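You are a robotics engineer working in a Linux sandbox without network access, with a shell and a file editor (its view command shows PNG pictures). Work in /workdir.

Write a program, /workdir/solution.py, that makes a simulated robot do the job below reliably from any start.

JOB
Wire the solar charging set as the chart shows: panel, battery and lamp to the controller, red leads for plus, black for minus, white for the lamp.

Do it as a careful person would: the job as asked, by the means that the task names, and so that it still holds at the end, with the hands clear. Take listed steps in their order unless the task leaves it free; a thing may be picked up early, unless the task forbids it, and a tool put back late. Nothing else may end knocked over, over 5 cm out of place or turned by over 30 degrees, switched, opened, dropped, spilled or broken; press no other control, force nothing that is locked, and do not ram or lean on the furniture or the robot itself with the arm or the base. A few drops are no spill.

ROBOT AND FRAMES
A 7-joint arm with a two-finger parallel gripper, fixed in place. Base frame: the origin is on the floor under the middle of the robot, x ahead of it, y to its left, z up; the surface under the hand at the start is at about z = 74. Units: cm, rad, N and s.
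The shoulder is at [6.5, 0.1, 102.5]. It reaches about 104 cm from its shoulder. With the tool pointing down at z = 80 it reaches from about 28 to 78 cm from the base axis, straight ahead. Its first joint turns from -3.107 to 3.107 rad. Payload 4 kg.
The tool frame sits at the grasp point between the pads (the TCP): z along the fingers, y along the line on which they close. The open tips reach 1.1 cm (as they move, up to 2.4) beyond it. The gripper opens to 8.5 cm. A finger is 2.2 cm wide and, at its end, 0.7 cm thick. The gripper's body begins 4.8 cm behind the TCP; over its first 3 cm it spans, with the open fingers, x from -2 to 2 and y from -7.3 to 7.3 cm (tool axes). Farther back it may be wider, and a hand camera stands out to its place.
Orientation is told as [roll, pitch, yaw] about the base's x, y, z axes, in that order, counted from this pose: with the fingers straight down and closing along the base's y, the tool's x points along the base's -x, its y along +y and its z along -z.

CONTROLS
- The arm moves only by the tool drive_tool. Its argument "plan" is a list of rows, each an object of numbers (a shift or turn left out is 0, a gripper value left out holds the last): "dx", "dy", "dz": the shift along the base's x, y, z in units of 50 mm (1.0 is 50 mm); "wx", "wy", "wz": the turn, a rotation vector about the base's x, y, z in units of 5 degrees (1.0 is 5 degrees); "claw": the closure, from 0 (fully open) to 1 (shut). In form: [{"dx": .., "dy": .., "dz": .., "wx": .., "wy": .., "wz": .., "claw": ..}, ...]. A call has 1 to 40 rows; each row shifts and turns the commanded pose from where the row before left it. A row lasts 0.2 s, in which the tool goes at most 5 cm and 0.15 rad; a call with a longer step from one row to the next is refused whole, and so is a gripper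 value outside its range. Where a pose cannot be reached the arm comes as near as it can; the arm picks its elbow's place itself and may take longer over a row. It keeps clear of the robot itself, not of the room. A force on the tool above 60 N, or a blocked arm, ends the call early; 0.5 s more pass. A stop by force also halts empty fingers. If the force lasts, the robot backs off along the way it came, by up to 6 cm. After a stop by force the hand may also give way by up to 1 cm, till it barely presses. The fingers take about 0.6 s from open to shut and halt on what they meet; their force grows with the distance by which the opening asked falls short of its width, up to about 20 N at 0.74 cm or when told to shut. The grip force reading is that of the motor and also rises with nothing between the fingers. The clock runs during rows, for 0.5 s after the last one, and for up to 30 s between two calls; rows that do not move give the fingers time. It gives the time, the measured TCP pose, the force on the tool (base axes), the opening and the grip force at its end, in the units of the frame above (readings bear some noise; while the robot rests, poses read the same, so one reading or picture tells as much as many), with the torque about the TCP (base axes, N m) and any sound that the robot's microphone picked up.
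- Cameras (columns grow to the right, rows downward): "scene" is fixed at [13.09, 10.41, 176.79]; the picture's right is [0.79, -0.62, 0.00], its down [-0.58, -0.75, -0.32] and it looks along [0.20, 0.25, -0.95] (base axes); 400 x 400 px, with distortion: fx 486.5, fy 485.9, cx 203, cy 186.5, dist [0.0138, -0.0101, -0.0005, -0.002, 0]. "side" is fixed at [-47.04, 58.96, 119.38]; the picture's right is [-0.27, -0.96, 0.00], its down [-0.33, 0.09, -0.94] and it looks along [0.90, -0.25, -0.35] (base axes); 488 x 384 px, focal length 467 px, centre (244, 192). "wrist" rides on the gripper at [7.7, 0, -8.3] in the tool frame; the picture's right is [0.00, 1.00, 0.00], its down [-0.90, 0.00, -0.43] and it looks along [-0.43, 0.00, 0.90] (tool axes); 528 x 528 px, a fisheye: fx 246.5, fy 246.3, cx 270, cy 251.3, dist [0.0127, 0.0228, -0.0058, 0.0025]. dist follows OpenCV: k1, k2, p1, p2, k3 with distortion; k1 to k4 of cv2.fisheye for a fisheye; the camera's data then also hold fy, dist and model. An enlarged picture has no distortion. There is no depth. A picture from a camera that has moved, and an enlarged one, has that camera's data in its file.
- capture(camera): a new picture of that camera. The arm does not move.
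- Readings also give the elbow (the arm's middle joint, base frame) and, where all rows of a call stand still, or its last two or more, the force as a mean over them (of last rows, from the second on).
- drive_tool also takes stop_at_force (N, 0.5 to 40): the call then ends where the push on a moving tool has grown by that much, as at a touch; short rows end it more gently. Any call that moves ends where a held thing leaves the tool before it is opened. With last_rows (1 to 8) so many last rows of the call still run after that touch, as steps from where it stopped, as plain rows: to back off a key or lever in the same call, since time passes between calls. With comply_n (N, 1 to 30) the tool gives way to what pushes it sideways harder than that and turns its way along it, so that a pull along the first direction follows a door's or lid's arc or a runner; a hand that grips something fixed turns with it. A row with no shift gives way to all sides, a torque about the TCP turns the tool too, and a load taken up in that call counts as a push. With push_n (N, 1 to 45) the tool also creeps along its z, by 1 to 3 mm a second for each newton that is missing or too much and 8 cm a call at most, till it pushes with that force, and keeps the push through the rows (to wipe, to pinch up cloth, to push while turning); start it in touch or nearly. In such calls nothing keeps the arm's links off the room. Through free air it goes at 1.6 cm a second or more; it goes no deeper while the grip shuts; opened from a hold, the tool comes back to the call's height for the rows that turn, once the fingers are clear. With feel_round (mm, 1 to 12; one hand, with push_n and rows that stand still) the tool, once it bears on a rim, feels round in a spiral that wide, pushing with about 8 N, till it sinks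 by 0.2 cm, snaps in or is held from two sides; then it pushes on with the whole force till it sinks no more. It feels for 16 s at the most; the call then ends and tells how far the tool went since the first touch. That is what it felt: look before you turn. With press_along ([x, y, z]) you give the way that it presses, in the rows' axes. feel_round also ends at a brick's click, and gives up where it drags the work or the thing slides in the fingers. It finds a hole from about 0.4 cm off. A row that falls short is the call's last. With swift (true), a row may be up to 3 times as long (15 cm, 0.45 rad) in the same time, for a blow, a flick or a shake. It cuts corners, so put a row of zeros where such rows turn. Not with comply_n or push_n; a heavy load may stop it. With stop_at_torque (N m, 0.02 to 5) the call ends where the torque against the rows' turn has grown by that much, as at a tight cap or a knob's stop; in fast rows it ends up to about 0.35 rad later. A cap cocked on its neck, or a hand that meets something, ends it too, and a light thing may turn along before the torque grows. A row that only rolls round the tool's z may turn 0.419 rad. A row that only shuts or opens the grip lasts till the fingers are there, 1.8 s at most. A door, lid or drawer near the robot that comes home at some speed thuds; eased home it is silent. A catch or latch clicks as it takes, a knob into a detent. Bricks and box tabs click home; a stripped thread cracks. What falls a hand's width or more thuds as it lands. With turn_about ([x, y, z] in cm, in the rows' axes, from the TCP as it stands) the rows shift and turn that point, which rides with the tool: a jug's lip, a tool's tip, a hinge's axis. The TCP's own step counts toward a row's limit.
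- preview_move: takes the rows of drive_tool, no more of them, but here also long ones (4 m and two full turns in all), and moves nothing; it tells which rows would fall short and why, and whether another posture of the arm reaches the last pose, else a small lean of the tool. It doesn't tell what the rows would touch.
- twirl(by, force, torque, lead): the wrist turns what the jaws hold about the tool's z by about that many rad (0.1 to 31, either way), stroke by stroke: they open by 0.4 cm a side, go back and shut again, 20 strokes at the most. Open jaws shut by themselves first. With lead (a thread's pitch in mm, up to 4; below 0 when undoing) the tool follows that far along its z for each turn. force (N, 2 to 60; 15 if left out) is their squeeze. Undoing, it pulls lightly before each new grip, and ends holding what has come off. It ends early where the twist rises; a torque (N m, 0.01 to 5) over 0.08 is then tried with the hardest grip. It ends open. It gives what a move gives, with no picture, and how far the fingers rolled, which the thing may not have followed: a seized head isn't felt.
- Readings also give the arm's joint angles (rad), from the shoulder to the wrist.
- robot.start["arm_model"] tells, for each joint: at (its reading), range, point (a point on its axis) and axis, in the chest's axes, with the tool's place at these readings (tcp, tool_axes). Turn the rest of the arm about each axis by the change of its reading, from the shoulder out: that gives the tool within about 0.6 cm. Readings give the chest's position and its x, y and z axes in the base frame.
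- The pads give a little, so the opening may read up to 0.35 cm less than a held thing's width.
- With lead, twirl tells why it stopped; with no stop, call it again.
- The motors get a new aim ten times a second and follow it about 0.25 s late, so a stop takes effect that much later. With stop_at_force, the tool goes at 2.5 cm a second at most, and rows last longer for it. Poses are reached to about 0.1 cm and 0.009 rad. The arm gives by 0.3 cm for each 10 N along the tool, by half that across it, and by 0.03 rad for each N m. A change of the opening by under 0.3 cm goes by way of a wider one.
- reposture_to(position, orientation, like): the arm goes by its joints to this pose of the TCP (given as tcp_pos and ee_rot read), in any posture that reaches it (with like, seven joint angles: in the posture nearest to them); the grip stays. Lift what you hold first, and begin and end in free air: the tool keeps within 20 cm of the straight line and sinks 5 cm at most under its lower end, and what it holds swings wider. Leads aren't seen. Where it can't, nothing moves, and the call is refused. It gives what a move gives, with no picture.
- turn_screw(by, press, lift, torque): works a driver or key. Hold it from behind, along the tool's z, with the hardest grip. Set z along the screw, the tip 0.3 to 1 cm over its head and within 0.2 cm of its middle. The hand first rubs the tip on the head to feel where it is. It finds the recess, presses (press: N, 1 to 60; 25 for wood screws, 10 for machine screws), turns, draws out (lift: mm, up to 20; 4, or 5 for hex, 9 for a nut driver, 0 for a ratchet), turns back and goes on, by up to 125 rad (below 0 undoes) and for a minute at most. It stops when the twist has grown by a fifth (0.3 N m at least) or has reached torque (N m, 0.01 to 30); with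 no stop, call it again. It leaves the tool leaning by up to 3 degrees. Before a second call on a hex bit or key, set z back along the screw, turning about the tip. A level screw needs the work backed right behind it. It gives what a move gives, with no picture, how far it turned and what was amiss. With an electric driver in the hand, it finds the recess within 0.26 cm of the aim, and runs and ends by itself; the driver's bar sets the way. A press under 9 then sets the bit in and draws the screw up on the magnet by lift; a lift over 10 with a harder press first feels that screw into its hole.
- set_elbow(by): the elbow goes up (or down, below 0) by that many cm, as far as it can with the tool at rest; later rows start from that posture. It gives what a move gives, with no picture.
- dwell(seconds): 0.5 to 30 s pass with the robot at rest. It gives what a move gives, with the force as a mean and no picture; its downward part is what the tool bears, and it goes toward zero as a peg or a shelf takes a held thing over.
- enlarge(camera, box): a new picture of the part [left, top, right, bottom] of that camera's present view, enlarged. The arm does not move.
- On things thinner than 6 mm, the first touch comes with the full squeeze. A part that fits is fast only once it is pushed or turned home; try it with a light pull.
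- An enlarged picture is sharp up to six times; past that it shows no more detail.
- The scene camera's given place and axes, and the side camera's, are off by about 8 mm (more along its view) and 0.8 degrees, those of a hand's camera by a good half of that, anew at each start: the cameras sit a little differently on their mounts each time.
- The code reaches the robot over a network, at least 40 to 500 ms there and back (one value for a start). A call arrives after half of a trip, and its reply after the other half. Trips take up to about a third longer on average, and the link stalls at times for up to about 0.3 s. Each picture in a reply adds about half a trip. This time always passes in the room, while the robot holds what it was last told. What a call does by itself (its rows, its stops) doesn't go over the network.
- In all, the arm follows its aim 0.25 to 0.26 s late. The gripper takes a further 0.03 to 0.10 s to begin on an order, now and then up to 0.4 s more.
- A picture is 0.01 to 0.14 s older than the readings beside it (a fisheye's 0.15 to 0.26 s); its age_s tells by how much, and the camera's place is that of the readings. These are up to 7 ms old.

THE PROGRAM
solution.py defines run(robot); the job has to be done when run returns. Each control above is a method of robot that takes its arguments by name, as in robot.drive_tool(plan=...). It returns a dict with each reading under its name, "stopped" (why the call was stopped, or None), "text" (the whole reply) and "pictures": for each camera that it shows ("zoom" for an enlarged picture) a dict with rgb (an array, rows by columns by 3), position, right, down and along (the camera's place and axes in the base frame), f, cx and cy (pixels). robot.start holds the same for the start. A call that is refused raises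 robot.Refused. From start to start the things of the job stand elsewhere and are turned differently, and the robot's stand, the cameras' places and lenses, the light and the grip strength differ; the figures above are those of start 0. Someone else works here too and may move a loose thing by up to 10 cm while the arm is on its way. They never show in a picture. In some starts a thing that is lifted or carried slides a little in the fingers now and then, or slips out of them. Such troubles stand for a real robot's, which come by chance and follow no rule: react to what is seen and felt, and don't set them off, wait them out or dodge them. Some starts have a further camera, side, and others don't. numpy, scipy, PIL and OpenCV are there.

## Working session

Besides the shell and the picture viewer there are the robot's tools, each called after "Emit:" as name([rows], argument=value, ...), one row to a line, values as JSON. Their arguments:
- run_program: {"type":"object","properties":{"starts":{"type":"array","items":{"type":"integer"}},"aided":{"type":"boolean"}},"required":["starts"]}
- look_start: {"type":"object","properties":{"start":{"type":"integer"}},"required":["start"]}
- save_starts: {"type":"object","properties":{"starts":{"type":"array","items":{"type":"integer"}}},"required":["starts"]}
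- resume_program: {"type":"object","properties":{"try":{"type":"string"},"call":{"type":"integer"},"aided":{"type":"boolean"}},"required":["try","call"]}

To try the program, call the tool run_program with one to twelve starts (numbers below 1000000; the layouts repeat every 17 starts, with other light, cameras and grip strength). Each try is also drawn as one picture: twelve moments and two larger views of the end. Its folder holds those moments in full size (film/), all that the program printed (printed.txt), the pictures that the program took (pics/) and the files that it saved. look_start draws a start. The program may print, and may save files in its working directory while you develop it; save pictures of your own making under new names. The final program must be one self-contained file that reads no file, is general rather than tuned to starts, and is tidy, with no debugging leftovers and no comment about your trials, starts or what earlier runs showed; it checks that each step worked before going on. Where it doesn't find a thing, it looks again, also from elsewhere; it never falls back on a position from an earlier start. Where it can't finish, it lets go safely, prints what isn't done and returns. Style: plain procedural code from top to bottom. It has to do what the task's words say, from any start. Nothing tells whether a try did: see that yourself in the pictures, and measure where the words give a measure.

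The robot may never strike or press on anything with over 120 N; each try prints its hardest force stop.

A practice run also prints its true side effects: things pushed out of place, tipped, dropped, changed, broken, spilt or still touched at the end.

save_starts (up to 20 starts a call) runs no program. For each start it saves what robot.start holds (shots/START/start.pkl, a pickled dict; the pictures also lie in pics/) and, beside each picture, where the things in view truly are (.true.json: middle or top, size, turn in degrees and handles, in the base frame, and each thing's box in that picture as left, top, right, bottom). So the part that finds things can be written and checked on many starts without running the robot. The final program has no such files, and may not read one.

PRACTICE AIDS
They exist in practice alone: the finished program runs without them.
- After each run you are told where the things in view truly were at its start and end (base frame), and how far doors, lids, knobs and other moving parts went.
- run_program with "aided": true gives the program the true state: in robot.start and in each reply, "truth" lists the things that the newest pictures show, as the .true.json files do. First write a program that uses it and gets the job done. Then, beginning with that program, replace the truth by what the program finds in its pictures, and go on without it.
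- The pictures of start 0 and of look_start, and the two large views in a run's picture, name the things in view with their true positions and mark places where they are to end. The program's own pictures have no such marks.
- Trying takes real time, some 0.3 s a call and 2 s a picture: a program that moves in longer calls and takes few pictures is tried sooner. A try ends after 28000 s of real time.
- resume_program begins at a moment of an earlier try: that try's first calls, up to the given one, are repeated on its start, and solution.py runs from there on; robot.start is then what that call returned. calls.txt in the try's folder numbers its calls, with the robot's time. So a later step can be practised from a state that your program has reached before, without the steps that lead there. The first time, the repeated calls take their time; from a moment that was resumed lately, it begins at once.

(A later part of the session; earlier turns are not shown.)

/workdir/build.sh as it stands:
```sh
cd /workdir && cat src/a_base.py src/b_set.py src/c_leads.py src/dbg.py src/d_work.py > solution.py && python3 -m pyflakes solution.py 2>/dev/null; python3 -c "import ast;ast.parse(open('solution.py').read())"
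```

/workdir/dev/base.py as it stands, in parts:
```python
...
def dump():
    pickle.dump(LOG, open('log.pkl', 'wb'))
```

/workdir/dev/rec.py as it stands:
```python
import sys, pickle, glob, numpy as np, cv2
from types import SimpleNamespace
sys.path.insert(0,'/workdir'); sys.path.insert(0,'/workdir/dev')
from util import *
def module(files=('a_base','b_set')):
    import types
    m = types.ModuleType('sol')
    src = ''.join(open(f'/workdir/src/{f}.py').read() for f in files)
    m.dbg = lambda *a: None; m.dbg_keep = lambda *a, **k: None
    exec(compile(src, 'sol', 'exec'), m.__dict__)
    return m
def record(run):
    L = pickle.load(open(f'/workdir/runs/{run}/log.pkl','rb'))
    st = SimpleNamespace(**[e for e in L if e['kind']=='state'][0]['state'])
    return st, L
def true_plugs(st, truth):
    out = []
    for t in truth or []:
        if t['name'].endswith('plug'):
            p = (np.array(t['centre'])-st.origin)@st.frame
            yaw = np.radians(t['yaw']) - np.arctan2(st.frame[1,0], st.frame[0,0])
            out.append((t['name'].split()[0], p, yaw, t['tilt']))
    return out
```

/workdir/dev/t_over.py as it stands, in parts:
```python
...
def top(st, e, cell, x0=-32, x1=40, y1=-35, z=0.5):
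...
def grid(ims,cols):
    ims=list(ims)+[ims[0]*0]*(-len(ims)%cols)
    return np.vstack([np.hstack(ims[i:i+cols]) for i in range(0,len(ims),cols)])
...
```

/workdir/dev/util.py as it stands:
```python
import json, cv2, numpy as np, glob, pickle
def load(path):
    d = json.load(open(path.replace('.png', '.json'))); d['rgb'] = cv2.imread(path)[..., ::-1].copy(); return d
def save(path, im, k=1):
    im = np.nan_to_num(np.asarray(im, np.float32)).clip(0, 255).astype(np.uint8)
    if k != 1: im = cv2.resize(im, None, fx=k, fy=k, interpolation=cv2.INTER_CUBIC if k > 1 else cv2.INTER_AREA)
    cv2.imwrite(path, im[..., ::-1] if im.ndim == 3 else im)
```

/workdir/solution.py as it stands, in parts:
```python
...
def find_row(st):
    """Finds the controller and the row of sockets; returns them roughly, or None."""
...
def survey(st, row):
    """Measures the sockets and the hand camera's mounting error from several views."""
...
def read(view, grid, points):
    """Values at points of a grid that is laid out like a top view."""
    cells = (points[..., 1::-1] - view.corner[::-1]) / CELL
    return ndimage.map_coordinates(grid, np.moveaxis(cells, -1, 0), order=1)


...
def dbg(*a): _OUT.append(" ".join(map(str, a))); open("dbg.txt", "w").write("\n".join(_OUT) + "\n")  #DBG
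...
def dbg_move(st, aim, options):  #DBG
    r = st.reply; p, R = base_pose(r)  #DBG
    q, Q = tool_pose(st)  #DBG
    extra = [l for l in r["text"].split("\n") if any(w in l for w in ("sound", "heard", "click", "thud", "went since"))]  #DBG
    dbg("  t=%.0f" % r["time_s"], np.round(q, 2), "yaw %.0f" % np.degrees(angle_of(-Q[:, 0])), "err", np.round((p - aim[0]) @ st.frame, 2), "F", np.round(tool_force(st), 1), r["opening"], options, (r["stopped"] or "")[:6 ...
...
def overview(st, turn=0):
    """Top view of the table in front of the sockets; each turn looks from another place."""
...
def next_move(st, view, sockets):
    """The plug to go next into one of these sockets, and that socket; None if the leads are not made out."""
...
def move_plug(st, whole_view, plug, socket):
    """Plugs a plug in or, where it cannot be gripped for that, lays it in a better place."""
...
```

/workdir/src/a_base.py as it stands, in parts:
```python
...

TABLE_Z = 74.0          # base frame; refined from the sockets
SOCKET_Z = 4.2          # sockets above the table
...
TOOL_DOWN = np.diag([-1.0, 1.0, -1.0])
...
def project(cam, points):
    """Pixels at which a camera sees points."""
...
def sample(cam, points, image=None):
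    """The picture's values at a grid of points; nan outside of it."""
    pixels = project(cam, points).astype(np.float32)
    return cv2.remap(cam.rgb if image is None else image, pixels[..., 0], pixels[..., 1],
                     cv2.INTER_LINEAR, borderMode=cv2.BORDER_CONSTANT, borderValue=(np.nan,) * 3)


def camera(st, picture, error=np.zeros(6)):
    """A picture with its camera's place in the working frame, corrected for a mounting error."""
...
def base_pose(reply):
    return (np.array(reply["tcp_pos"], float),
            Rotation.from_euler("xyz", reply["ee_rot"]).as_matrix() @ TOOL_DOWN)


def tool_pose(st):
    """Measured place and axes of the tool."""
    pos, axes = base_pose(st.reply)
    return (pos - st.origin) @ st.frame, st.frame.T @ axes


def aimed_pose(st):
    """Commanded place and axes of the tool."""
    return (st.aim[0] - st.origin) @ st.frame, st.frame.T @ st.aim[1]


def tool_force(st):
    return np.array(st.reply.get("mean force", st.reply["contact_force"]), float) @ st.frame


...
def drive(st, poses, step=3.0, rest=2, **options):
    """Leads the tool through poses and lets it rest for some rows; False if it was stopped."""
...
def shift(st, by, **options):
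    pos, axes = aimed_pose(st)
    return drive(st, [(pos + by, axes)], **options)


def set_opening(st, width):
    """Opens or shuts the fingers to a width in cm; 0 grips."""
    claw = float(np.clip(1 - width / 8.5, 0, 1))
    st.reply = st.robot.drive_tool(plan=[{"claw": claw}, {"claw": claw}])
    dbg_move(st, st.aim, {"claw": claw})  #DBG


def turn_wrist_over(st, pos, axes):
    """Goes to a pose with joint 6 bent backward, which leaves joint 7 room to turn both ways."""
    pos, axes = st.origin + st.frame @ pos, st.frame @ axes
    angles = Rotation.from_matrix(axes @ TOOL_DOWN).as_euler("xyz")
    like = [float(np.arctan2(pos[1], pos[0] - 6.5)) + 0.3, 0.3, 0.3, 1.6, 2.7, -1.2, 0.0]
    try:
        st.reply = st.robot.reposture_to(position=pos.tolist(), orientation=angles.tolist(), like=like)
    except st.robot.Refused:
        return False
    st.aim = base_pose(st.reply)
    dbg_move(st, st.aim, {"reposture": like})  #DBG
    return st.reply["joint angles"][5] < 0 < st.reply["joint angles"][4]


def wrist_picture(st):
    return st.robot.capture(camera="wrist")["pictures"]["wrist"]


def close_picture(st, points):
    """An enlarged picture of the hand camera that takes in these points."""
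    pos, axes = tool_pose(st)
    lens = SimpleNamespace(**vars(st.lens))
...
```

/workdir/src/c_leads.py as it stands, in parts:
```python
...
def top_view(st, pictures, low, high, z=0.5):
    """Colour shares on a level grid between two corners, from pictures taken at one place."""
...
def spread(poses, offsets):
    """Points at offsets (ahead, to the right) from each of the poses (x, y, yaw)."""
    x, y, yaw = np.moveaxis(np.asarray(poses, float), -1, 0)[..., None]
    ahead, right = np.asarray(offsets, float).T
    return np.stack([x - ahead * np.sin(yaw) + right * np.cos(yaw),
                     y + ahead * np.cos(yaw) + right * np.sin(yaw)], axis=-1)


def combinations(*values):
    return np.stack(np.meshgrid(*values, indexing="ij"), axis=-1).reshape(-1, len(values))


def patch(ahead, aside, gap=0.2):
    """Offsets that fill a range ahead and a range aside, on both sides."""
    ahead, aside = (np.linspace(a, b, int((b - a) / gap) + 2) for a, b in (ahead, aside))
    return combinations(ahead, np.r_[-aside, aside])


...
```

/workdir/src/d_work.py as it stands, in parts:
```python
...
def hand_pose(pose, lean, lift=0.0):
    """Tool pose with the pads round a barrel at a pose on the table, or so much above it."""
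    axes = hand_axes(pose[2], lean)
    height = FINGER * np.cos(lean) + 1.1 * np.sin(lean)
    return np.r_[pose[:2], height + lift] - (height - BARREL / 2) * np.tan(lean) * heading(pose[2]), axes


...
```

Emit:
resume_program(try="012_start8", call=320)

```text
start 8: the program ran to its end; ended at 648 s after 6 calls; force stops 0; side effects: none; picture: runs/013_start8/film.png
truly, at the start (base frame, cm): red patch lead middle [36.4, 19.7, 74.3]; red lead plug middle [46.5, 23.2, 74.6], turned -89.0 degrees; red lead plug middle [46.6, 16.4, 74.6], turned -89.0 degrees; black patch lead middle [41.3, 4.1, 74.3]; black lead plug middle [49.4, 11.1, 74.6], turned -68.0 degrees; black lead plug middle [52.0, 4.8, 74.6], turned -68.0 degrees; white patch lead middle [33.5, -10.4, 74.2]; white lead plug middle [43.1, -3.8, 74.6], turned -70.0 degrees; white lead plug middle [45.5, -10.2, 74.6], turned -70.0 degrees; black patch lead middle [31.3, -21.4, 74.3]; black lead plug middle [38.3, -13.3, 74.6], turned -60.0 degrees; black lead plug middle [41.8, -19.1, 74.6], turned -59.0 degrees; red patch lead middle [41.0, -21.9, 74.3]; red lead plug middle [50.1, -15.4, 74.6], turned -99.0 degrees; red lead plug middle [49.1, -22.1, 74.6], turned -99.0 degrees
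truly, at the end (base frame, cm): red patch lead middle [44.8, 14.9, 76.4]; red lead plug middle [54.5, 20.8, 78.2], turned -90.0 degrees; red lead plug middle [54.5, 8.8, 78.2], turned -90.0 degrees; black patch lead middle [44.8, 11.1, 76.2]; black lead plug middle [54.4, 17.2, 78.2], turned -90.0 degrees; black lead plug middle [54.5, 5.2, 78.2], turned -90.0 degrees; white patch lead middle [33.8, -10.9, 74.3]; white lead plug middle [43.1, -3.9, 74.6], turned -67.0 degrees; white lead plug middle [45.4, -9.6, 74.6], turned -58.0 degrees; black patch lead middle [45.3, -10.3, 76.3]; black lead plug middle [54.5, -2.6, 78.2], turned -90.0 degrees; black lead plug middle [54.5, -18.8, 78.2], turned -90.0 degrees; red patch lead middle [44.4, -26.9, 74.6]; red lead plug middle [52.8, -19.9, 74.6], turned -81.0 degrees; red lead plug middle [50.8, -22.6, 74.6], turned -69.0 degrees; wiring chart middle [76.4, -10.2, 87.3], turned -91.0 degrees
True [  5.1 -12.4  20.1]
 [1, 1, 1, 1, 1, 1, 0, 1, 1, 0]
```

```bash
cd /workdir; grep -B1 -m6 "^moves" runs/011_start1/dbg.txt | grep t= | cut -c1-40; grep -E " (2[0-9][0-9])\.[0-9] s enlarge" runs/011_start1/calls.txt | tr '\n' ';' | cut -c1-600; cat > dev/e_hook.py <<'E'
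def snap(st, name):
    from PIL import Image
    pos, axes = tool_pose(st)
    tip = pos + 1.0 * axes[:, 2]
    ims = [close_picture(st, [tip + 5 * X, tip - 5 * X, tip + 4 * axes[:, 2], tip - 3 * axes[:, 2]])["rgb"]]
    Image.fromarray(np.vstack([cv2.resize(np.asarray(i, np.uint8), (300, 300)) for i in ims])).save("s_%s.png" % name)
def rise(st):
    ok = shift(st, (21 - aimed_pose(st)[0][2]) * Z, step=0.5, stop_at_force=3)
    st.story += " %s%.0f" % ("ok" if ok else "HOOK", tool_pose(st)[0][2])
    return ok
def experiment(st):
    n = 0
    for x, y, yaw, width, pull, F in ((-12.5, -9, 0.0, 0, (0, -10), 4), (-12.5, -9, 0.6, 0, (-3, -10), 4), (-12.5, -9, 1.4, 0, (0, -10), 4), (-12.5, -8, 0.2, 1.2, (-9, -6), 4),
                                   (-5.2, -7, 0, 2.4, (7, -5), 4), (-19.6, -9, 0.3, 2.4, (-8, -3), 4), (-12.5, -9, 0.3, 0.3, (0, -10), 6)):
        n += 1
        st.story += " |%d" % n
        pos, axes = hand_pose(np.array([x, y, yaw]), 0.0, 0.3)
        set_opening(st, width)
        drive(st, [(pos + 12 * Z, axes)])
        drive(st, [(pos, axes)], step=0.5, stop_at_force=3)
        shift(st, np.r_[pull, 0], step=0.5, stop_at_force=F)
        shift(st, np.r_[pull, 0] / np.hypot(*pull) * 0.8, step=0.5)
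        st.story += " F%.0f" % np.linalg.norm(tool_force(st))
        set_opening(st, width + 0.7)
        if rise(st): continue
        snap(st, "%da" % n)
        shift(st, -np.r_[pull, 0] / np.hypot(*pull) * 3.0, step=0.5, stop_at_force=3)
        snap(st, "%db" % n)
        if rise(st): continue
        shift(st, -2 * Z, step=0.5, stop_at_force=3)
        set_opening(st, 6); snap(st, "%dc" % n); set_opening(st, 2)
        if rise(st): continue
        snap(st, "%dd" % n)
        return
E
python3 dev/mkexp.py dev/e_hook.py 011_start1
```

```text
  t=43 [  3.8  -11.12  32.8 ] yaw -0 err
  t=97 [  3.76 -11.63  32.77] yaw -0 err
  t=150 [  3.69 -11.34  32.78] yaw 0 err
  t=204 [  3.58 -11.4   32.85] yaw 0 err
  t=256 [  3.53 -11.28  32.66] yaw -0 er
  t=303 [  3.6  -11.36  32.94] yaw 0 err
88 204.0 s enlarge;89 204.3 s enlarge;90 204.7 s enlarge;92 214.6 s enlarge;101 236.9 s enlarge;110 256.6 s enlarge;111 256.9 s enlarge;112 257.2 s enlarge;114 265.9 s enlarge;125 288.1 s enlarge;
```

Emit:
resume_program(try="011_start1", call=112)

```text
start 1: the program ran to its end; ended at 424 s after 49 calls; force stops 0; side effects: none; picture: runs/014_start1/film.png
truly, at the start (base frame, cm): red patch lead middle [19.4, 51.9, 74.3]; red lead plug middle [24.0, 61.5, 74.6], turned -44.0 degrees; red lead plug middle [28.9, 56.8, 74.6], turned -44.0 degrees; black patch lead middle [36.3, 39.2, 74.3]; black lead plug middle [36.4, 49.9, 74.6], turned -19.0 degrees; black lead plug middle [42.8, 47.7, 74.6], turned -19.0 degrees; white patch lead middle [42.5, 30.5, 74.3]; white lead plug middle [45.1, 42.1, 74.6], turned -29.0 degrees; white lead plug middle [51.0, 38.8, 74.6], turned -29.0 degrees; black patch lead middle [48.6, 22.4, 74.3]; black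 lead plug middle [53.3, 32.0, 74.6], turned -45.0 degrees; black lead plug middle [58.1, 27.3, 74.6], turned -45.0 degrees; red patch lead middle [53.2, 12.0, 74.3]; red lead plug middle [59.1, 20.8, 74.6], turned -52.0 degrees; red lead plug middle [63.3, 15.4, 74.6], turned -52.0 degrees; red lamp block middle [8.1, 57.7, 76.3], turned -45.0 degrees
truly, at the end (base frame, cm): red patch lead middle [23.9, 63.8, 74.5]; red lead plug middle [30.3, 65.4, 74.6], turned 121.0 degrees; red lead plug middle [32.8, 63.5, 74.7], turned 0.0 degrees; black patch lead middle [36.4, 39.1, 74.3]; black lead plug middle [36.4, 49.9, 74.6], turned -19.0 degrees; black lead plug middle [43.3, 47.4, 74.6], turned -22.0 degrees; white patch lead middle [42.5, 30.5, 74.3]; white lead plug middle [45.1, 42.1, 74.6], turned -29.0 degrees; white lead plug middle [51.0, 38.8, 74.6], turned -29.0 degrees; black patch lead middle [48.6, 22.4, 74.3]; black lead plug middle [53.3, 32.0, 74.6], turned -45.0 degrees; black lead plug middle [58.1, 27.3, 74.6], turned -45.0 degrees; red patch lead middle [53.2, 12.0, 74.3]; red lead plug middle [59.1, 20.8, 74.6], turned -52.0 degrees; red lead plug middle [63.3, 15.4, 74.6], turned -52.0 degrees; resistor block middle [12.7, 62.3, 76.0], turned 135.0 degrees
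 |1 F0 ok21 |2 F0 ok21 |3 F0 ok21 |4 F0 ok21 |5 F2 ok21 |6 F0 ok21 |7 F0 ok21 [0, 1, 1, 1, 0, 0, 0, 0, 0, 0]
```

```bash
cd /workdir; head -4 runs/014_start1/dbg.txt | cut -c1-200; head -3 runs/014_start1/printed.txt | cut -c1-200; head -30 runs/014_start1/calls.txt | tr '\n' ';' | cut -c1-700; echo; head -30 runs/011_start1/calls.txt | tr '\n' ';'| cut -c1-700; ls runs/014_start1
```

```text
  t=255 [ 8.61 -8.04 34.13] yaw -48 err [ 0.    0.   -0.01] F [ 0.  -0.1  0.2] 0.02 {'claw': 1.0}  [] [0.7, 0.9, -0.1, 0.3, 0.0, 2.1, 2.4]
  t=258 [-12.49  -8.95  14.75] yaw -0 err [0.01 0.05 0.07] F [-0.5  0.2 -0.4] 0.02 {}  [] [1.0, 0.8, -0.2, 1.1, 0.2, 1.2, 2.7]
  t=264 [-12.47  -9.05   2.65] yaw -0 err [ 0.03 -0.05 -0.03] F [-0.1  0.  -0.2] 0.02 {'stop_at_force': 3}  [] [1.0, 1.0, -0.2, 1.2, 0.2, 0.9, 2.7]
  t=269 [-12.47 -18.87   2.6 ] yaw -0 err [ 0.03  0.13 -0.08] F [-0.2 -0.1 -0.2] 0.02 {'stop_at_force': 4}  [] [1.0, 0.8, -0.2, 1.6, 0.2, 0.7, 2.6]
 |1 F0 ok21 |2 F0 ok21 |3 F0 ok21 |4 F0 ok21 |5 F2 ok21 |6 F0 ok21 |7 F0 ok21 [0, 1, 1, 1, 0, 0, 0, 0, 0, 0]
1 1.3 s drive_tool;2 1.5 s reposture_to;3 2.7 s drive_tool;4 3.0 s capture;5 5.5 s drive_tool;6 5.7 s enlarge;7 8.5 s drive_tool;8 8.6 s enlarge;9 11.4 s drive_tool;10 11.6 s enlarge;11 15.1 s drive_tool;12 15.2 s enlarge;13 18.8 s drive_tool;14 19.0 s enlarge;15 22.4 s drive_tool;16 22.4 s enlarge;17 26.8 s drive_tool;18 27.0 s enlarge;19 30.5 s drive_tool;20 30.6 s enlarge;21 30.9 s enlarge;22 31.2 s enlarge;23 47.5 s drive_tool;24 47.6 s enlarge;25 48.5 s preview_move;26 50.1 s drive_tool;27 53.4 s drive_tool;28 54.6 s drive_tool;29 57.3 s drive_tool;30 59.5 s drive_tool;

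1 1.3 s drive_tool;2 12.7 s reposture_to;3 14.1 s drive_tool;4 14.3 s capture;5 16.8 s drive_tool;6 17.0 s enlarge;7 19.8 s drive_tool;8 20.1 s enlarge;9 22.8 s drive_tool;10 23.0 s enlarge;11 26.6 s drive_tool;12 26.8 s enlarge;13 30.3 s drive_tool;14 30.6 s enlarge;15 33.9 s drive_tool;16 34.1 s enlarge;17 38.4 s drive_tool;18 38.7 s enlarge;19 42.7 s drive_tool;20 42.9 s enlarge;21 43.3 s enlarge;22 43.6 s enlarge;23 59.9 s drive_tool;24 60.1 s enlarge;25 61.0 s preview_move;26 62.5 s drive_tool;27 65.3 s drive_tool;28 66.7 s drive_tool;29 69.4 s drive_tool;30 71.6 s drive_tool;
calls.txt
dbg.txt
film
film.png
log.pkl
pics
printed.txt
solution.py
```

View /workdir/runs/014_start1/film.png

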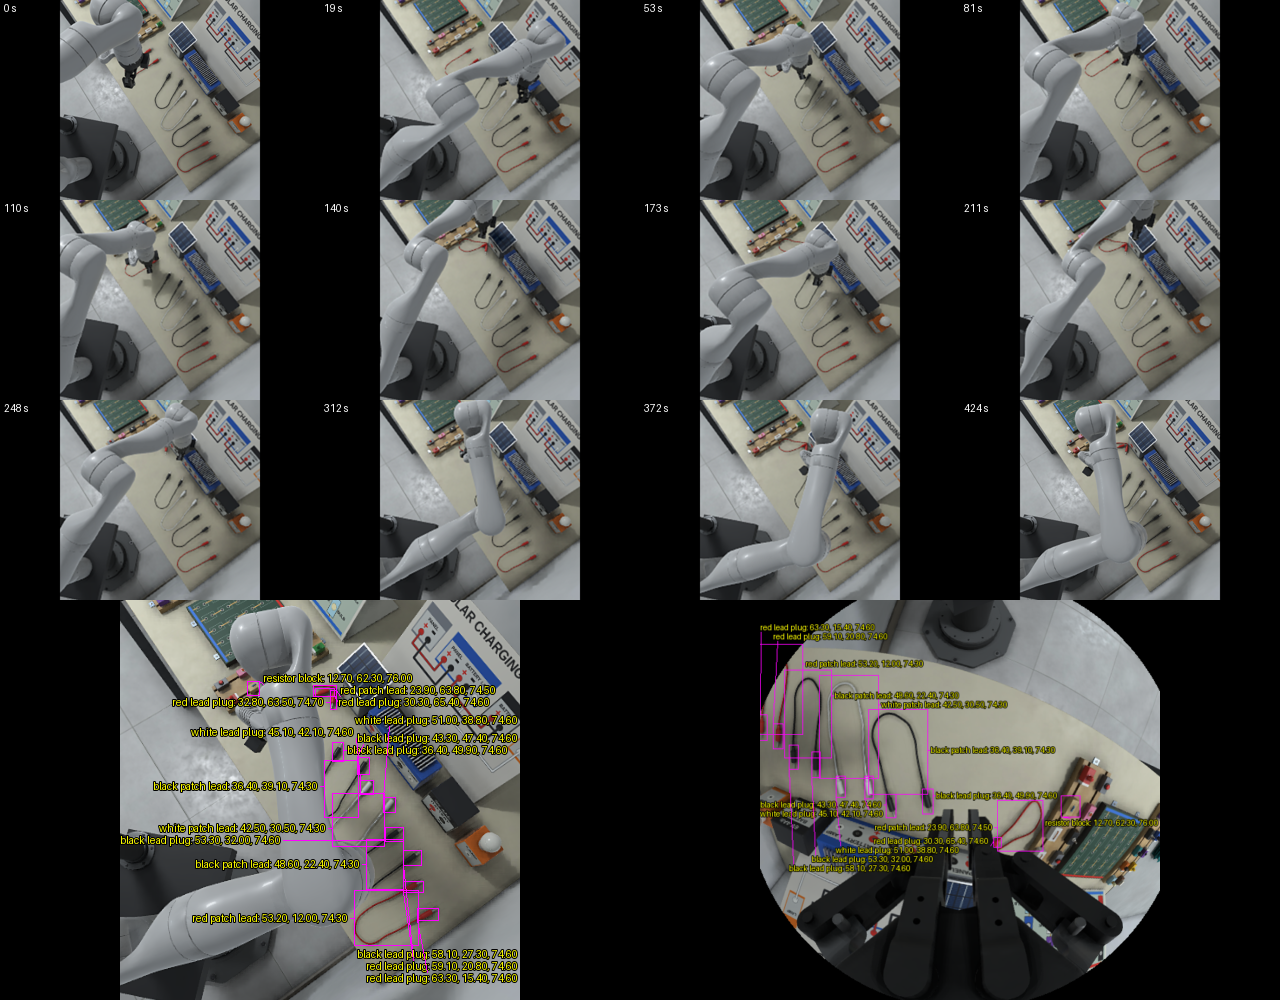

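```bash
cd /workdir; python3 - <<'E'
p='src/a_base.py'; s=open(p).read()
a=s.index('def turn_wrist_over'); b=s.index('def wrist_picture')
s=s[:a]+'''def turn_wrist_over(st, pos, axes):
    """Goes to a pose with joint 6 bent backward, which leaves joint 7 room to turn both ways."""
    pos, axes = st.origin + st.frame @ pos, st.frame @ axes
    angles = Rotation.from_matrix(axes @ TOOL_DOWN).as_euler("xyz")
    bearing = float(np.arctan2(pos[1], pos[0] - SHOULDER_X))
    for swing in (1.0, 0.7, 1.2, 0.4, 0.9, 0.2):
        like = [bearing + 0.7 * swing, 0.7, 1.4 * swing, 1.6, 2.5, -1.5, 0.7 * swing]
        try:
            st.reply = st.robot.reposture_to(position=pos.tolist(), orientation=angles.tolist(), like=like)
        except st.robot.Refused as e:
            dbg("refused", swing, str(e)[:200])  #DBG
            continue
        st.aim = base_pose(st.reply)
        dbg_move(st, st.aim, {"reposture": swing})  #DBG
        joints = st.reply["joint angles"]
        if joints[5] < 0 < min(joints[1], joints[4]):
            return True
    return False


'''+s[b:]
s=s.replace('TABLE_Z = 74.0 ','SHOULDER_X = 6.5        # base frame\nTABLE_Z = 74.0 ')
open(p,'w').write(s)
E
cat > dev/e_hook.py <<'E'
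def snap(st, name):
    from PIL import Image
    pos, axes = tool_pose(st)
    tip = pos + 1.0 * axes[:, 2]
    ims = [close_picture(st, [tip + 5 * X, tip - 5 * X, tip + 4 * axes[:, 2], tip - 3 * axes[:, 2]])["rgb"]]
    if "side" in st.robot.start["pictures"]:
        u, v = project(camera(st, st.robot.start["pictures"]["side"]), tip)
        ims.append(st.robot.enlarge(camera="side", box=[int(u - 40), int(v - 40), int(u + 40), int(v + 40)])["pictures"]["zoom"]["rgb"])
    Image.fromarray(np.vstack([cv2.resize(np.asarray(i, np.uint8), (300, 300)) for i in ims])).save("s_%s.png" % name)
def rise(st):
    ok = shift(st, (21 - aimed_pose(st)[0][2]) * Z, step=0.5, stop_at_force=3)
    st.story += " %s%.0f" % ("ok" if ok else "HOOK", tool_pose(st)[0][2])
    return ok
def experiment(st):
    n = 0
    x0 = st.sockets[5].pos[0] - 3.8
    for x, y, yaw, width, pull, F in ((12, -9, 0.0, 0, (0, -10), 4), (8, -8, 0.3, 0.25, (-8, -8), 4), (12, -9, 1.4, 0, (0, -10), 4), (8, -7, -0.3, 1.2, (-9, -6), 4),
                                   (4.5, -8, 0.2, 2.4, (-9, -2), 4), (19, -8, -0.3, 1.3, (9, -4), 4), (8, -8, 0.6, 0.25, (-6, -9), 6)):
        n += 1
        st.story += " |%d" % n
        pos, axes = hand_pose(np.array([x + x0, y, yaw]), 0.0, 1.5)
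        set_opening(st, width)
        drive(st, [(pos + 12 * Z, axes)], stop_at_force=4)
        drive(st, [(pos, axes)], step=0.5, stop_at_force=3)
        shift(st, np.r_[pull, 0], step=0.5, stop_at_force=F)
        shift(st, np.r_[pull, 0] / np.hypot(*pull) * 0.8, step=0.5)
        st.story += " F%.0f" % np.linalg.norm(tool_force(st))
        set_opening(st, width + 0.7)
        if rise(st): continue
        snap(st, "%da" % n)
        shift(st, -np.r_[pull, 0] / np.hypot(*pull) * 3.0, step=0.5, stop_at_force=3)
        snap(st, "%db" % n)
        if rise(st): continue
        shift(st, -2 * Z, step=0.5, stop_at_force=3)
        set_opening(st, 6); snap(st, "%dc" % n); set_opening(st, 2)
        if rise(st): continue
        snap(st, "%dd" % n)
        return
def run(robot):
    pos, axes = base_pose(robot.start)
    st = SimpleNamespace(robot=robot, reply=robot.start, aim=(pos, axes), origin=pos, frame=axes,
                         cam_error=np.zeros(6), heard="", failures=[], table=0.2)
    st.truths, st.story = [], ""
    st.lens = camera(st, robot.start["pictures"]["wrist"])
    survey(st, find_row(st))
    for i in (1, 3): st.sockets[i].colour = "none"
    sockets = [st.sockets[5], st.sockets[8]]
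    real = globals()["find_plugs"]
    globals()["find_plugs"] = lambda *a, **k: [p for p in real(*a, **k) if p.pose[0] > 6]
    for _ in range(4):
        if all(s.filled for s in sockets): break
        view = overview(st); move = next_move(st, view, sockets)
        if move: move_plug(st, view, *move)
    if all(s.filled for s in sockets): experiment(st)
    print(st.story)
E
sh build.sh; cat dev/e_hook.py >> solution.py
```

```text
(no output)
```

Emit:
run_program(starts=[6,13], aided=true)

```text
start 6: the program ran to its end; ended at 345 s after 132 calls; force stops 0; side effects: none; picture: runs/015_start6/film.png
truly, at the start (base frame, cm): red patch lead middle [35.1, 14.4, 74.3]; red lead plug middle [45.6, 16.5, 74.6], turned -97.0 degrees; red lead plug middle [44.8, 9.7, 74.6], turned -97.0 degrees; black patch lead middle [40.1, 3.7, 74.3]; black lead plug middle [50.3, 0.4, 74.6], turned -127.0 degrees; black lead plug middle [46.2, -5.1, 74.6], turned -127.0 degrees; white patch lead middle [32.7, -19.5, 74.3]; white lead plug middle [39.2, -9.6, 74.6], turned -50.0 degrees; white lead plug middle [43.6, -14.8, 74.6], turned -50.0 degrees; black patch lead middle [39.1, -29.7, 74.3]; black lead plug middle [47.1, -22.5, 74.6], turned -66.0 degrees; black lead plug middle [49.8, -28.8, 74.6], turned -66.0 degrees; red patch lead middle [33.6, -40.4, 74.3]; red lead plug middle [42.6, -34.6, 74.6], turned -75.0 degrees; red lead plug middle [44.3, -41.2, 74.6], turned -75.0 degrees; link block middle [44.5, 25.1, 75.9], turned -90.0 degrees
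truly, at the end (base frame, cm): red patch lead middle [35.1, 14.4, 74.3]; red lead plug middle [45.6, 16.5, 74.6], turned -97.0 degrees; red lead plug middle [44.8, 9.7, 74.6], turned -97.0 degrees; black patch lead middle [40.1, 3.7, 74.3]; black lead plug middle [50.3, 0.4, 74.6], turned -127.0 degrees; black lead plug middle [46.2, -5.1, 74.6], turned -127.0 degrees; white patch lead middle [32.7, -19.5, 74.3]; white lead plug middle [39.2, -9.6, 74.6], turned -50.0 degrees; white lead plug middle [43.6, -14.8, 74.6], turned -50.0 degrees; black patch lead middle [46.1, -18.0, 76.5]; black lead plug middle [54.4, -12.6, 78.2], turned -91.0 degrees; black lead plug middle [54.5, -28.8, 78.2], turned -90.0 degrees; red patch lead middle [33.6, -40.4, 74.3]; red lead plug middle [42.6, -34.6, 74.6], turned -75.0 degrees; red lead plug middle [44.3, -41.2, 74.6], turned -75.0 degrees; resistor block middle [38.0, 25.1, 76.0], turned 90.0 degrees
 b20 b3 |1 F0 ok21 |2 F7 HOOK8 ok21 |3 F1 ok21 |4 F8 HOOK4 ok21 |5 F7 HOOK5 ok21 |6 F0 ok21 |7 F0 ok21

start 13: the program ran to its end; ended at 369 s after 141 calls; force stops 0; side effects: none; picture: runs/015_start13/film.png
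truly, at the start (base frame, cm): red patch lead middle [19.8, 53.0, 74.4]; red lead plug middle [23.9, 63.5, 74.6], turned -39.0 degrees; red lead plug middle [28.0, 58.6, 74.6], turned -33.0 degrees; black patch lead middle [25.9, 48.4, 74.4]; black lead plug middle [33.1, 55.7, 74.6], turned -63.0 degrees; black lead plug middle [36.4, 50.8, 74.6], turned -60.0 degrees; white patch lead middle [36.9, 30.5, 74.3]; white lead plug middle [42.4, 41.0, 74.6], turned -44.0 degrees; white lead plug middle [47.3, 36.2, 74.6], turned -44.0 degrees; black patch lead middle [46.1, 27.4, 74.3]; black lead plug middle [53.5, 35.1, 74.6], turned -63.0 degrees; black lead plug middle [56.7, 29.0, 74.6], turned -63.0 degrees; red patch lead middle [64.5, 14.0, 74.3]; red lead plug middle [66.6, 24.3, 74.6], turned -27.0 degrees; red lead plug middle [72.6, 21.2, 74.6], turned -27.0 degrees; red lamp block middle [8.1, 57.7, 76.3], turned -45.0 degrees
truly, at the end (base frame, cm): red patch lead middle [19.8, 53.0, 74.4]; red lead plug middle [23.9, 63.5, 74.6], turned -39.0 degrees; red lead plug middle [28.0, 58.6, 74.6], turned -33.0 degrees; black patch lead middle [25.9, 48.4, 74.4]; black lead plug middle [33.1, 55.7, 74.6], turned -63.0 degrees; black lead plug middle [36.4, 50.8, 74.6], turned -60.0 degrees; white patch lead middle [37.0, 30.6, 74.3]; white lead plug middle [42.6, 41.1, 74.6], turned -44.0 degrees; white lead plug middle [47.3, 36.3, 74.6], turned -45.0 degrees; black patch lead middle [48.8, 37.7, 76.5]; black lead plug middle [50.9, 47.3, 78.2], turned -46.0 degrees; black lead plug middle [62.4, 35.9, 78.2], turned -46.0 degrees; red patch lead middle [64.5, 14.0, 74.3]; red lead plug middle [66.6, 24.3, 74.6], turned -27.0 degrees; red lead plug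 middle [72.6, 21.2, 74.6], turned -27.0 degrees; resistor block middle [12.7, 62.3, 76.0], turned 135.0 degrees
 b20 b4 |1 F0 ok21 |2 F7 HOOK5 ok21 |3 F0 ok21 |4 F8 HOOK4 ok21 |5 F7 HOOK5 ok21 |6 F0 ok21 |7 F0 ok21
```

```bash
cd /workdir; for s in 6 13; do grep -E "refused|reposture" runs/015_start$s/dbg.txt | sed 's/ err .*F / /' | cut -c1-200; awk '/^pull/{n++} n>=2' runs/015_start$s/dbg.txt | grep -E "'stop_at_force': 3\} stopped" | sed 's/ err \[[^]]*\]//' | cut -c1-75; done; python3 - <<'E'
import re,glob,numpy as np
for f in sorted(glob.glob('/workdir/runs/015*/dbg.txt')):
    J=np.array([eval(m.group(1)) for l in open(f) for m in [re.search(r'(\[[-\d., ]+\])$',l.strip())] if m and l.startswith('  t=') and m.group(1).count(',')==6])[2:]
    print(J.min(0),J.max(0))
E
grep -h -E "stop_at_force': [34]\} stopped" runs/01[12]*/dbg.txt | grep FORCE | awk -F'[][]' '{split($2,a," "); if (a[3]>3.6 && !(a[2]>-3.2 && a[3]>6 && a[3]<7)) print}' | sed 's/ err \[[^]]*\]//' | cut -c1-110
```

```text
  t=16 [41.87 -4.56 34.98] yaw -96 [ 0.6  0.  -0.3] 8.53 {'reposture': 1.0}  [] [1.5, 0.3, 2.1, 1.8, 2.7, -1.3, 0.6]
  t=180 [  2.77 -12.69   7.67] yaw 17 F [1.2 2.7 0. ] 0.96 {'stop_at_force'
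  t=240 [  1.52 -10.81   4.17] yaw -17 F [1.9 2.3 0. ] 1.84 {'stop_at_force
  t=270 [-2.77 -9.44  5.28] yaw 11 F [ 2.4  0.9 -0.3] 3.15 {'stop_at_force'
refused 1.0 it found no way there; nothing moved
refused 0.7 it found no way there; nothing moved
  t=26 [35.03 35.67 34.96] yaw -44 [-0.3 -0.8  0.1] 8.52 {'reposture': 1.2}  [] [1.9, 0.6, 1.8, 1.6, 2.4, -1.5, 0.6]
  t=202 [  3.41 -12.51   4.52] yaw 17 F [ 2.2  3.9 -0.2] 0.9 {'stop_at_forc
  t=263 [  2.07 -10.99   4.45] yaw -18 F [3.  2.3 0.7] 1.85 {'stop_at_force
  t=293 [-2.19 -9.48  4.63] yaw 11 F [3.  1.3 0.3] 3.09 {'stop_at_force': 3
[ 0.9  0.6  0.8  0.6  1.8 -2.  -0.3] [ 1.9  1.2  1.8  1.8  2.6 -0.8  2.2]
[-0.4  0.2  0.4  1.2  2.  -1.6  0.2] [ 1.5  0.9  2.1  2.2  3.  -0.5  2.5]
  t=560 [  4.76 -16.13   3.61] yaw 16 F [2.5 1.7 0.3] 0.19 {'stop_at_force': 4} stopped in row 22: FORCE  [] [
  t=594 [  3.88 -13.21   3.7 ] yaw 26 F [1.4 1.3 0.3] 0.21 {'stop_at_force': 4} stopped in row 15: FORCE  [] [
  t=531 [ 9.08 -5.98  4.93] yaw -0 F [-4.3  0.2  0.2] 1.27 {'stop_at_force': 4} stopped in row 23: FORCE  [] [
  t=564 [10.01 -6.9   4.94] yaw 3 F [-2.5  0.3 -0.5] 1.24 {'stop_at_force': 4} stopped in row 11: FORCE  [] [1
  t=479 [  4.47 -13.05   3.62] yaw 27 F [0.6 1.3 1.1] 0.25 {'stop_at_force': 4} stopped in row 16: FORCE  [] [
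  t=592 [19.89 -6.15  7.73] yaw -0 F [-1.6  2.1 -0.9] 1.25 {'stop_at_force': 4} stopped in row 34: FORCE  [] [
  t=594 [  5.9  -13.23   3.87] yaw 36 F [1.4 1.7 0.7] 0.18 {'stop_at_force': 4} stopped in row 12: FORCE  [] [
  t=628 [  1.19 -13.19   3.67] yaw 14 F [ 1.6  0.6 -0.1] 0.23 {'stop_at_force': 4} stopped in row 14: FORCE  [
  t=736 [ -0.08 -12.83   3.74] yaw -17 F [1.5 2.9 0. ] 0.29 {'stop_at_force': 4} stopped in row 16: FORCE  [] 
  t=592 [  2.51 -13.56   3.76] yaw 26 F [ 1.7  1.1 -0.2] 0.18 {'stop_at_force': 4} stopped in row 14: FORCE  [
  t=462 [18.47 -7.59  3.69] yaw 25 F [-1.  -0.1  1.6] 2.42 {'stop_at_force': 3} stopped in row 12: FORCE  [] [
  t=653 [ 11.28 -14.95   3.65] yaw -5 F [0.7 2.4 0.2] 0.2 {'stop_at_force': 4} stopped in row 14: FORCE  [] [1
```

```bash
cd /workdir/dev; cat > t_sock.py <<'E'
from t_over import *
ims=[]
for run,idx in (('012_start8',-1),('012_start5',-1),('012_start13',-1),('012_start11',-1),('011_start2',-1),('012_start6',-1)):
    st,L=record(run); e=[e for e in L if e['kind']=='over'][idx]
    ims.append(top(st,e,0.05,x0=-25,x1=35,y1=-7,z=4.2))
save('/workdir/view/a.png',np.vstack(ims))
E
python3 t_sock.py
```

```text
(no output)
```

View /workdir/view/a.png

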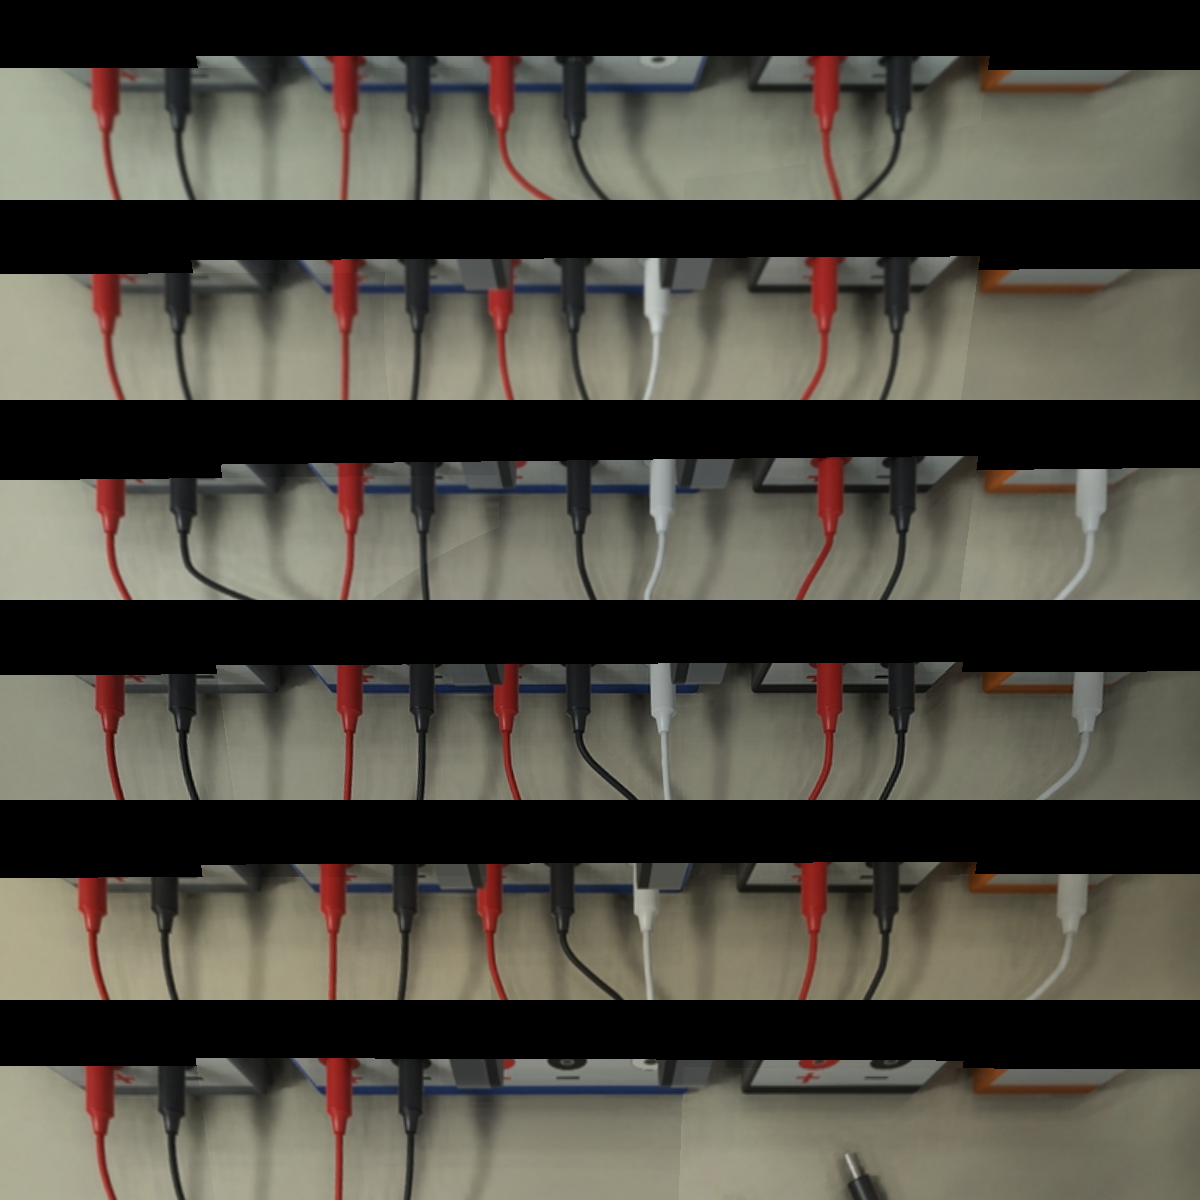

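```bash
cd /workdir/dev; cat > mkviews.py <<'E'
# cache socket-level shares of all overviews
from rec import *
from multiprocessing import Pool
S=module(('a_base','b_set','c_leads'))
def one(r):
    st,L=record(r); out=[]
    for e in L:
        if e['kind']!='over': continue
        v=S.top_view(st,e['pics'],(st.sockets[0].pos[0]-6,-12),(st.sockets[-1].pos[0]+6,0),S.SOCKET_Z)
        P=[p for t in e['truth'] for p in true_plugs(st,t)]
        tr=[]
        for s in st.sockets:
            c=[p for p in P if abs(p[1][0]-s.pos[0])<0.8 and p[1][2]>3.3 and p[1][1]>-3]
            tr.append(c[0][1][1] if c else None)
        del v.others
        out.append((v,e['filled'],tr,e['time']))
    return r,st.sockets,out
runs=[r.split('/')[-1] for r in sorted(glob.glob('/workdir/runs/01[12]_*'))]
with Pool(2) as p: pickle.dump(p.map(one,runs),open('/tmp/sock.pkl','wb'))
E
time python3 mkviews.py; cat > t_gap.py <<'E'
from rec import *
S=module(('a_base','b_set','c_leads'))
from S_ import *
E
cat > t_gap.py <<'E'
from rec import *
S=module(('a_base','b_set','c_leads'))
def plug_gap(view, socket):
    poses = S.combinations(socket.pos[0] + np.arange(-0.4, 0.41, 0.05), socket.pos[1] - S.HOME - np.arange(-0.5, 1.6, 0.05), [0])
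    def share(ahead, aside):
        return S.read(view, view.own[socket.colour], S.spread(poses, S.patch(ahead, aside, 0.1))).mean(axis=-1)
    fits = (share((-1.2, -0.7), (0, 0.55)) - share((-1.9, -1.4), (0.45, 0.6))
            + share((-2.1, -1.7), (0.15, 0.3)) - share((-2.7, -2.3), (0.3, 0.4)) - share((-1.2,-0.7),(0.8,0.9)))
    i=np.argmax(fits)
    return fits[i], socket.pos[1]-S.HOME-poses[i,1]
D=pickle.load(open('/tmp/sock.pkl','rb')); R=[]
for r,socks,out in D:
    rows=[]
    for v,filled,tr,t in out:
        for i,s in enumerate(socks):
            f,g=plug_gap(v,s)
            rows.append((i,filled[i],tr[i] is not None,f,g,(s.pos[1]-tr[i]) if tr[i] is not None else np.nan,t))
    a=np.array(rows,float); R.append(a)
    m=a[:,2]>0
    line=r[4:]+' '
    for cols in ((0,2,4,7),(1,3,5,8),(6,9)):
        k=m&np.isin(a[:,0],cols)
        if k.any(): line+='| f%.2f/%.2f g%5.2f [%5.2f %5.2f] tr[%.2f %.2f] '%(a[k,3].min(),np.median(a[k,3]),np.median(a[k,4]),a[k,4].min(),a[k,4].max(),a[k,5].min(),a[k,5].max())
    e=(a[:,1]==0)
    print(line,'| empty max %.2f'%a[e,3].max(), 'lost',[(int(x[0]),round(x[3],2)) for x in a[(a[:,1]>0)&~m]][:4])
E
python3 t_gap.py | sed 's/np.float64//g' | cut -c1-230
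```

```text
start0 | f0.36/1.59 g-0.05 [-0.15  1.55] tr[0.87 0.95] | f0.31/1.22 g-0.10 [-0.50  1.55] tr[0.86 0.94] | f1.40/1.45 g 0.25 [ 0.10  0.25] tr[1.19 1.27]  | empty max 0.35 lost []
start1 | f0.33/1.65 g 0.10 [-0.05  1.35] tr[0.87 1.07] | f0.65/1.35 g 0.02 [-0.40  0.20] tr[0.83 0.96] | f1.22/1.54 g 0.45 [ 0.30  0.55] tr[1.33 1.51]  | empty max 0.06 lost []
start2 | f0.42/1.61 g-0.05 [-0.50  1.55] tr[0.96 1.05] | f0.64/1.23 g-0.10 [-0.50  0.15] tr[1.00 1.17] | f1.44/1.48 g 0.15 [ 0.05  0.25] tr[1.33 1.37]  | empty max 0.15 lost []
start3 | f1.05/1.66 g-0.00 [-0.50  0.10] tr[1.02 1.07] | f1.10/1.29 g-0.10 [-0.50  0.15] tr[0.98 1.03] | f0.76/1.61 g 0.12 [ 0.00  0.20] tr[1.29 1.31]  | empty max 0.05 lost []
start10 | f1.50/1.63 g 0.10 [-0.00  0.20] tr[0.87 1.00] | f1.01/1.30 g 0.05 [-0.15  0.30] tr[0.93 1.06] | f1.16/1.30 g 0.30 [ 0.30  0.35] tr[1.27 1.35]  | empty max 0.17 lost []
start11 | f1.53/1.70 g-0.00 [-0.10  0.10] tr[0.89 0.98] | f1.10/1.40 g-0.00 [-0.25  0.10] tr[0.91 0.98] | f1.48/1.52 g 0.17 [ 0.10  0.25] tr[1.22 1.36]  | empty max 0.10 lost []
start12 | f1.56/1.66 g-0.00 [-0.05  0.10] tr[0.99 1.01] | f1.05/1.32 g 0.00 [-0.50  0.35] tr[0.93 1.00] | f1.06/1.42 g 0.20 [ 0.15  0.20] tr[1.32 1.37]  | empty max 0.07 lost []
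start13 | f0.10/1.61 g-0.05 [-0.50  0.35] tr[1.03 1.37] | f0.17/1.28 g-0.08 [-0.45  1.55] tr[1.02 1.09] | f1.34/1.53 g 0.20 [ 0.15  0.90] tr[1.36 1.37]  | empty max 0.12 lost [(4, (0.0)), (4, (0.0))]
start14 | f1.47/1.59 g-0.05 [-0.10  0.05] tr[1.00 1.04] | f0.99/1.23 g-0.10 [-0.50  0.10] tr[1.02 1.10] | f1.41/1.46 g 0.25 [ 0.15  0.35] tr[1.35 1.37]  | empty max 0.06 lost []
start16 | f1.43/1.54 g-0.10 [-0.25 -0.05] tr[1.08 1.18] | f1.05/1.25 g-0.15 [-0.50  0.05] tr[1.05 1.18] | f1.43/1.47 g 0.20 [ 0.20  0.30] tr[1.38 1.45]  | empty max 0.46 lost []
start4 | f1.31/1.62 g-0.10 [-0.50  0.00] tr[0.92 0.99] | f1.03/1.29 g-0.03 [-0.20  0.10] tr[0.93 1.00] | f1.18/1.51 g 0.20 [ 0.15  0.20] tr[1.24 1.28]  | empty max 0.13 lost []
start5 | f0.21/1.52 g-0.10 [-0.50  1.55] tr[1.07 1.17] | f0.79/1.25 g-0.20 [-0.50  0.15] tr[1.06 1.16] | f1.02/1.10 g 0.25 [ 0.20  0.35] tr[1.41 1.41]  | empty max 0.09 lost []
start6 | f1.50/1.57 g 0.05 [-0.05  0.15] tr[0.94 0.96] | f1.09/1.20 g-0.00 [-0.40  0.10] tr[0.92 0.94]  | empty max 0.11 lost []
start7 | f1.56/1.65 g-0.05 [-0.15  0.00] tr[0.88 0.92] | f1.17/1.29 g-0.10 [-0.35  0.00] tr[0.90 1.01] | f1.10/1.55 g 0.25 [ 0.20  0.30] tr[1.22 1.25]  | empty max 0.58 lost []
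start8 | f0.29/1.53 g-0.15 [-0.50 -0.05] tr[1.07 1.11] | f0.72/1.23 g-0.20 [-0.50  0.90] tr[1.07 1.53]  | empty max 0.16 lost []
start9 | f0.70/1.71 g-0.10 [-0.15  1.20] tr[0.84 0.95] | f0.64/1.30 g-0.10 [-0.50  0.05] tr[0.86 1.08] | f1.31/1.35 g 0.05 [ 0.05  0.15] tr[1.18 1.25]  | empty max 0.91 lost []
real	0m57.402s
user	1m20.121s
sys	0m12.802s
```

```bash
cd /workdir/dev; cat > t_gap.py <<'E'
from t_over import *
S=module(('a_base','b_set','c_leads'))
import os
if not os.path.exists('/tmp/crops.pkl'):
    C=[]
    for r in sorted(glob.glob('/workdir/runs/01[12]_*')):
        r=r.split('/')[-1]; st,L=record(r)
        for e in L:
            if e['kind']!='over': continue
            cams=[S.camera(st,p,st.cam_error) for p in e['pics']]
            std=abs(cams[0].pos[0]-(st.sockets[0].pos[0]+st.sockets[-1].pos[0]-1)/2)<1.5 and cams[0].pos[2]>38
            P=[p for t in e['truth'] for p in true_plugs(st,t)]
            for i,s in enumerate(st.sockets):
                xs,ys=s.pos[0]+np.arange(-1.6,1.61,0.05),s.pos[1]-np.arange(1.0,6.5,0.05)
                G=np.stack(np.broadcast_arrays(xs[None,:],ys[:,None],4.2),-1)
                cam=max(cams,key=lambda c:(s.pos-c.pos)@c.axes[:,2])
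                c=[p for p in P if abs(p[1][0]-s.pos[0])<0.8 and p[1][2]>3.3 and p[1][1]>-3]
                C.append(dict(run=r,i=i,colour=s.colour,im=S.sample(cam,G),filled=e['filled'][i],tr=s.pos[1]-c[0][1][1] if c else None,std=std,t=e['time'],eye=cam.pos))
    pickle.dump(C,open('/tmp/crops.pkl','wb'))
C=pickle.load(open('/tmp/crops.pkl','rb'))
if __name__=='__main__':
    ims=[np.nanmedian([c['im'] for c in C if c['i']==i and c['tr'] and c['std'] and c['run'] in runs],axis=0) for runs in (('012_start11',),('012_start5','012_start16')) for i in range(10)]
    ims=[cv2.resize(np.nan_to_num(i).astype(np.uint8),None,fx=2,fy=2) for i in ims]
    for im in ims:
        for y in (2,3,4): im[int((y-1)/0.025),:12]=255
    save('/workdir/view/a.png',grid(ims,10))
    print(np.round([c['eye'] for c in C if c['std']][::400],1))
E
python3 t_gap.py 2>&1 | tail -8
```

```text
[[  2.7 -17.   41.6]
 [  4.  -17.6  42.3]
 [  4.4 -17.1  41. ]
 [  2.2 -17.3  41.3]
 [  4.5 -17.6  41.2]
 [  2.6 -18.   41.7]
 [  4.1 -17.8  41.2]]
```

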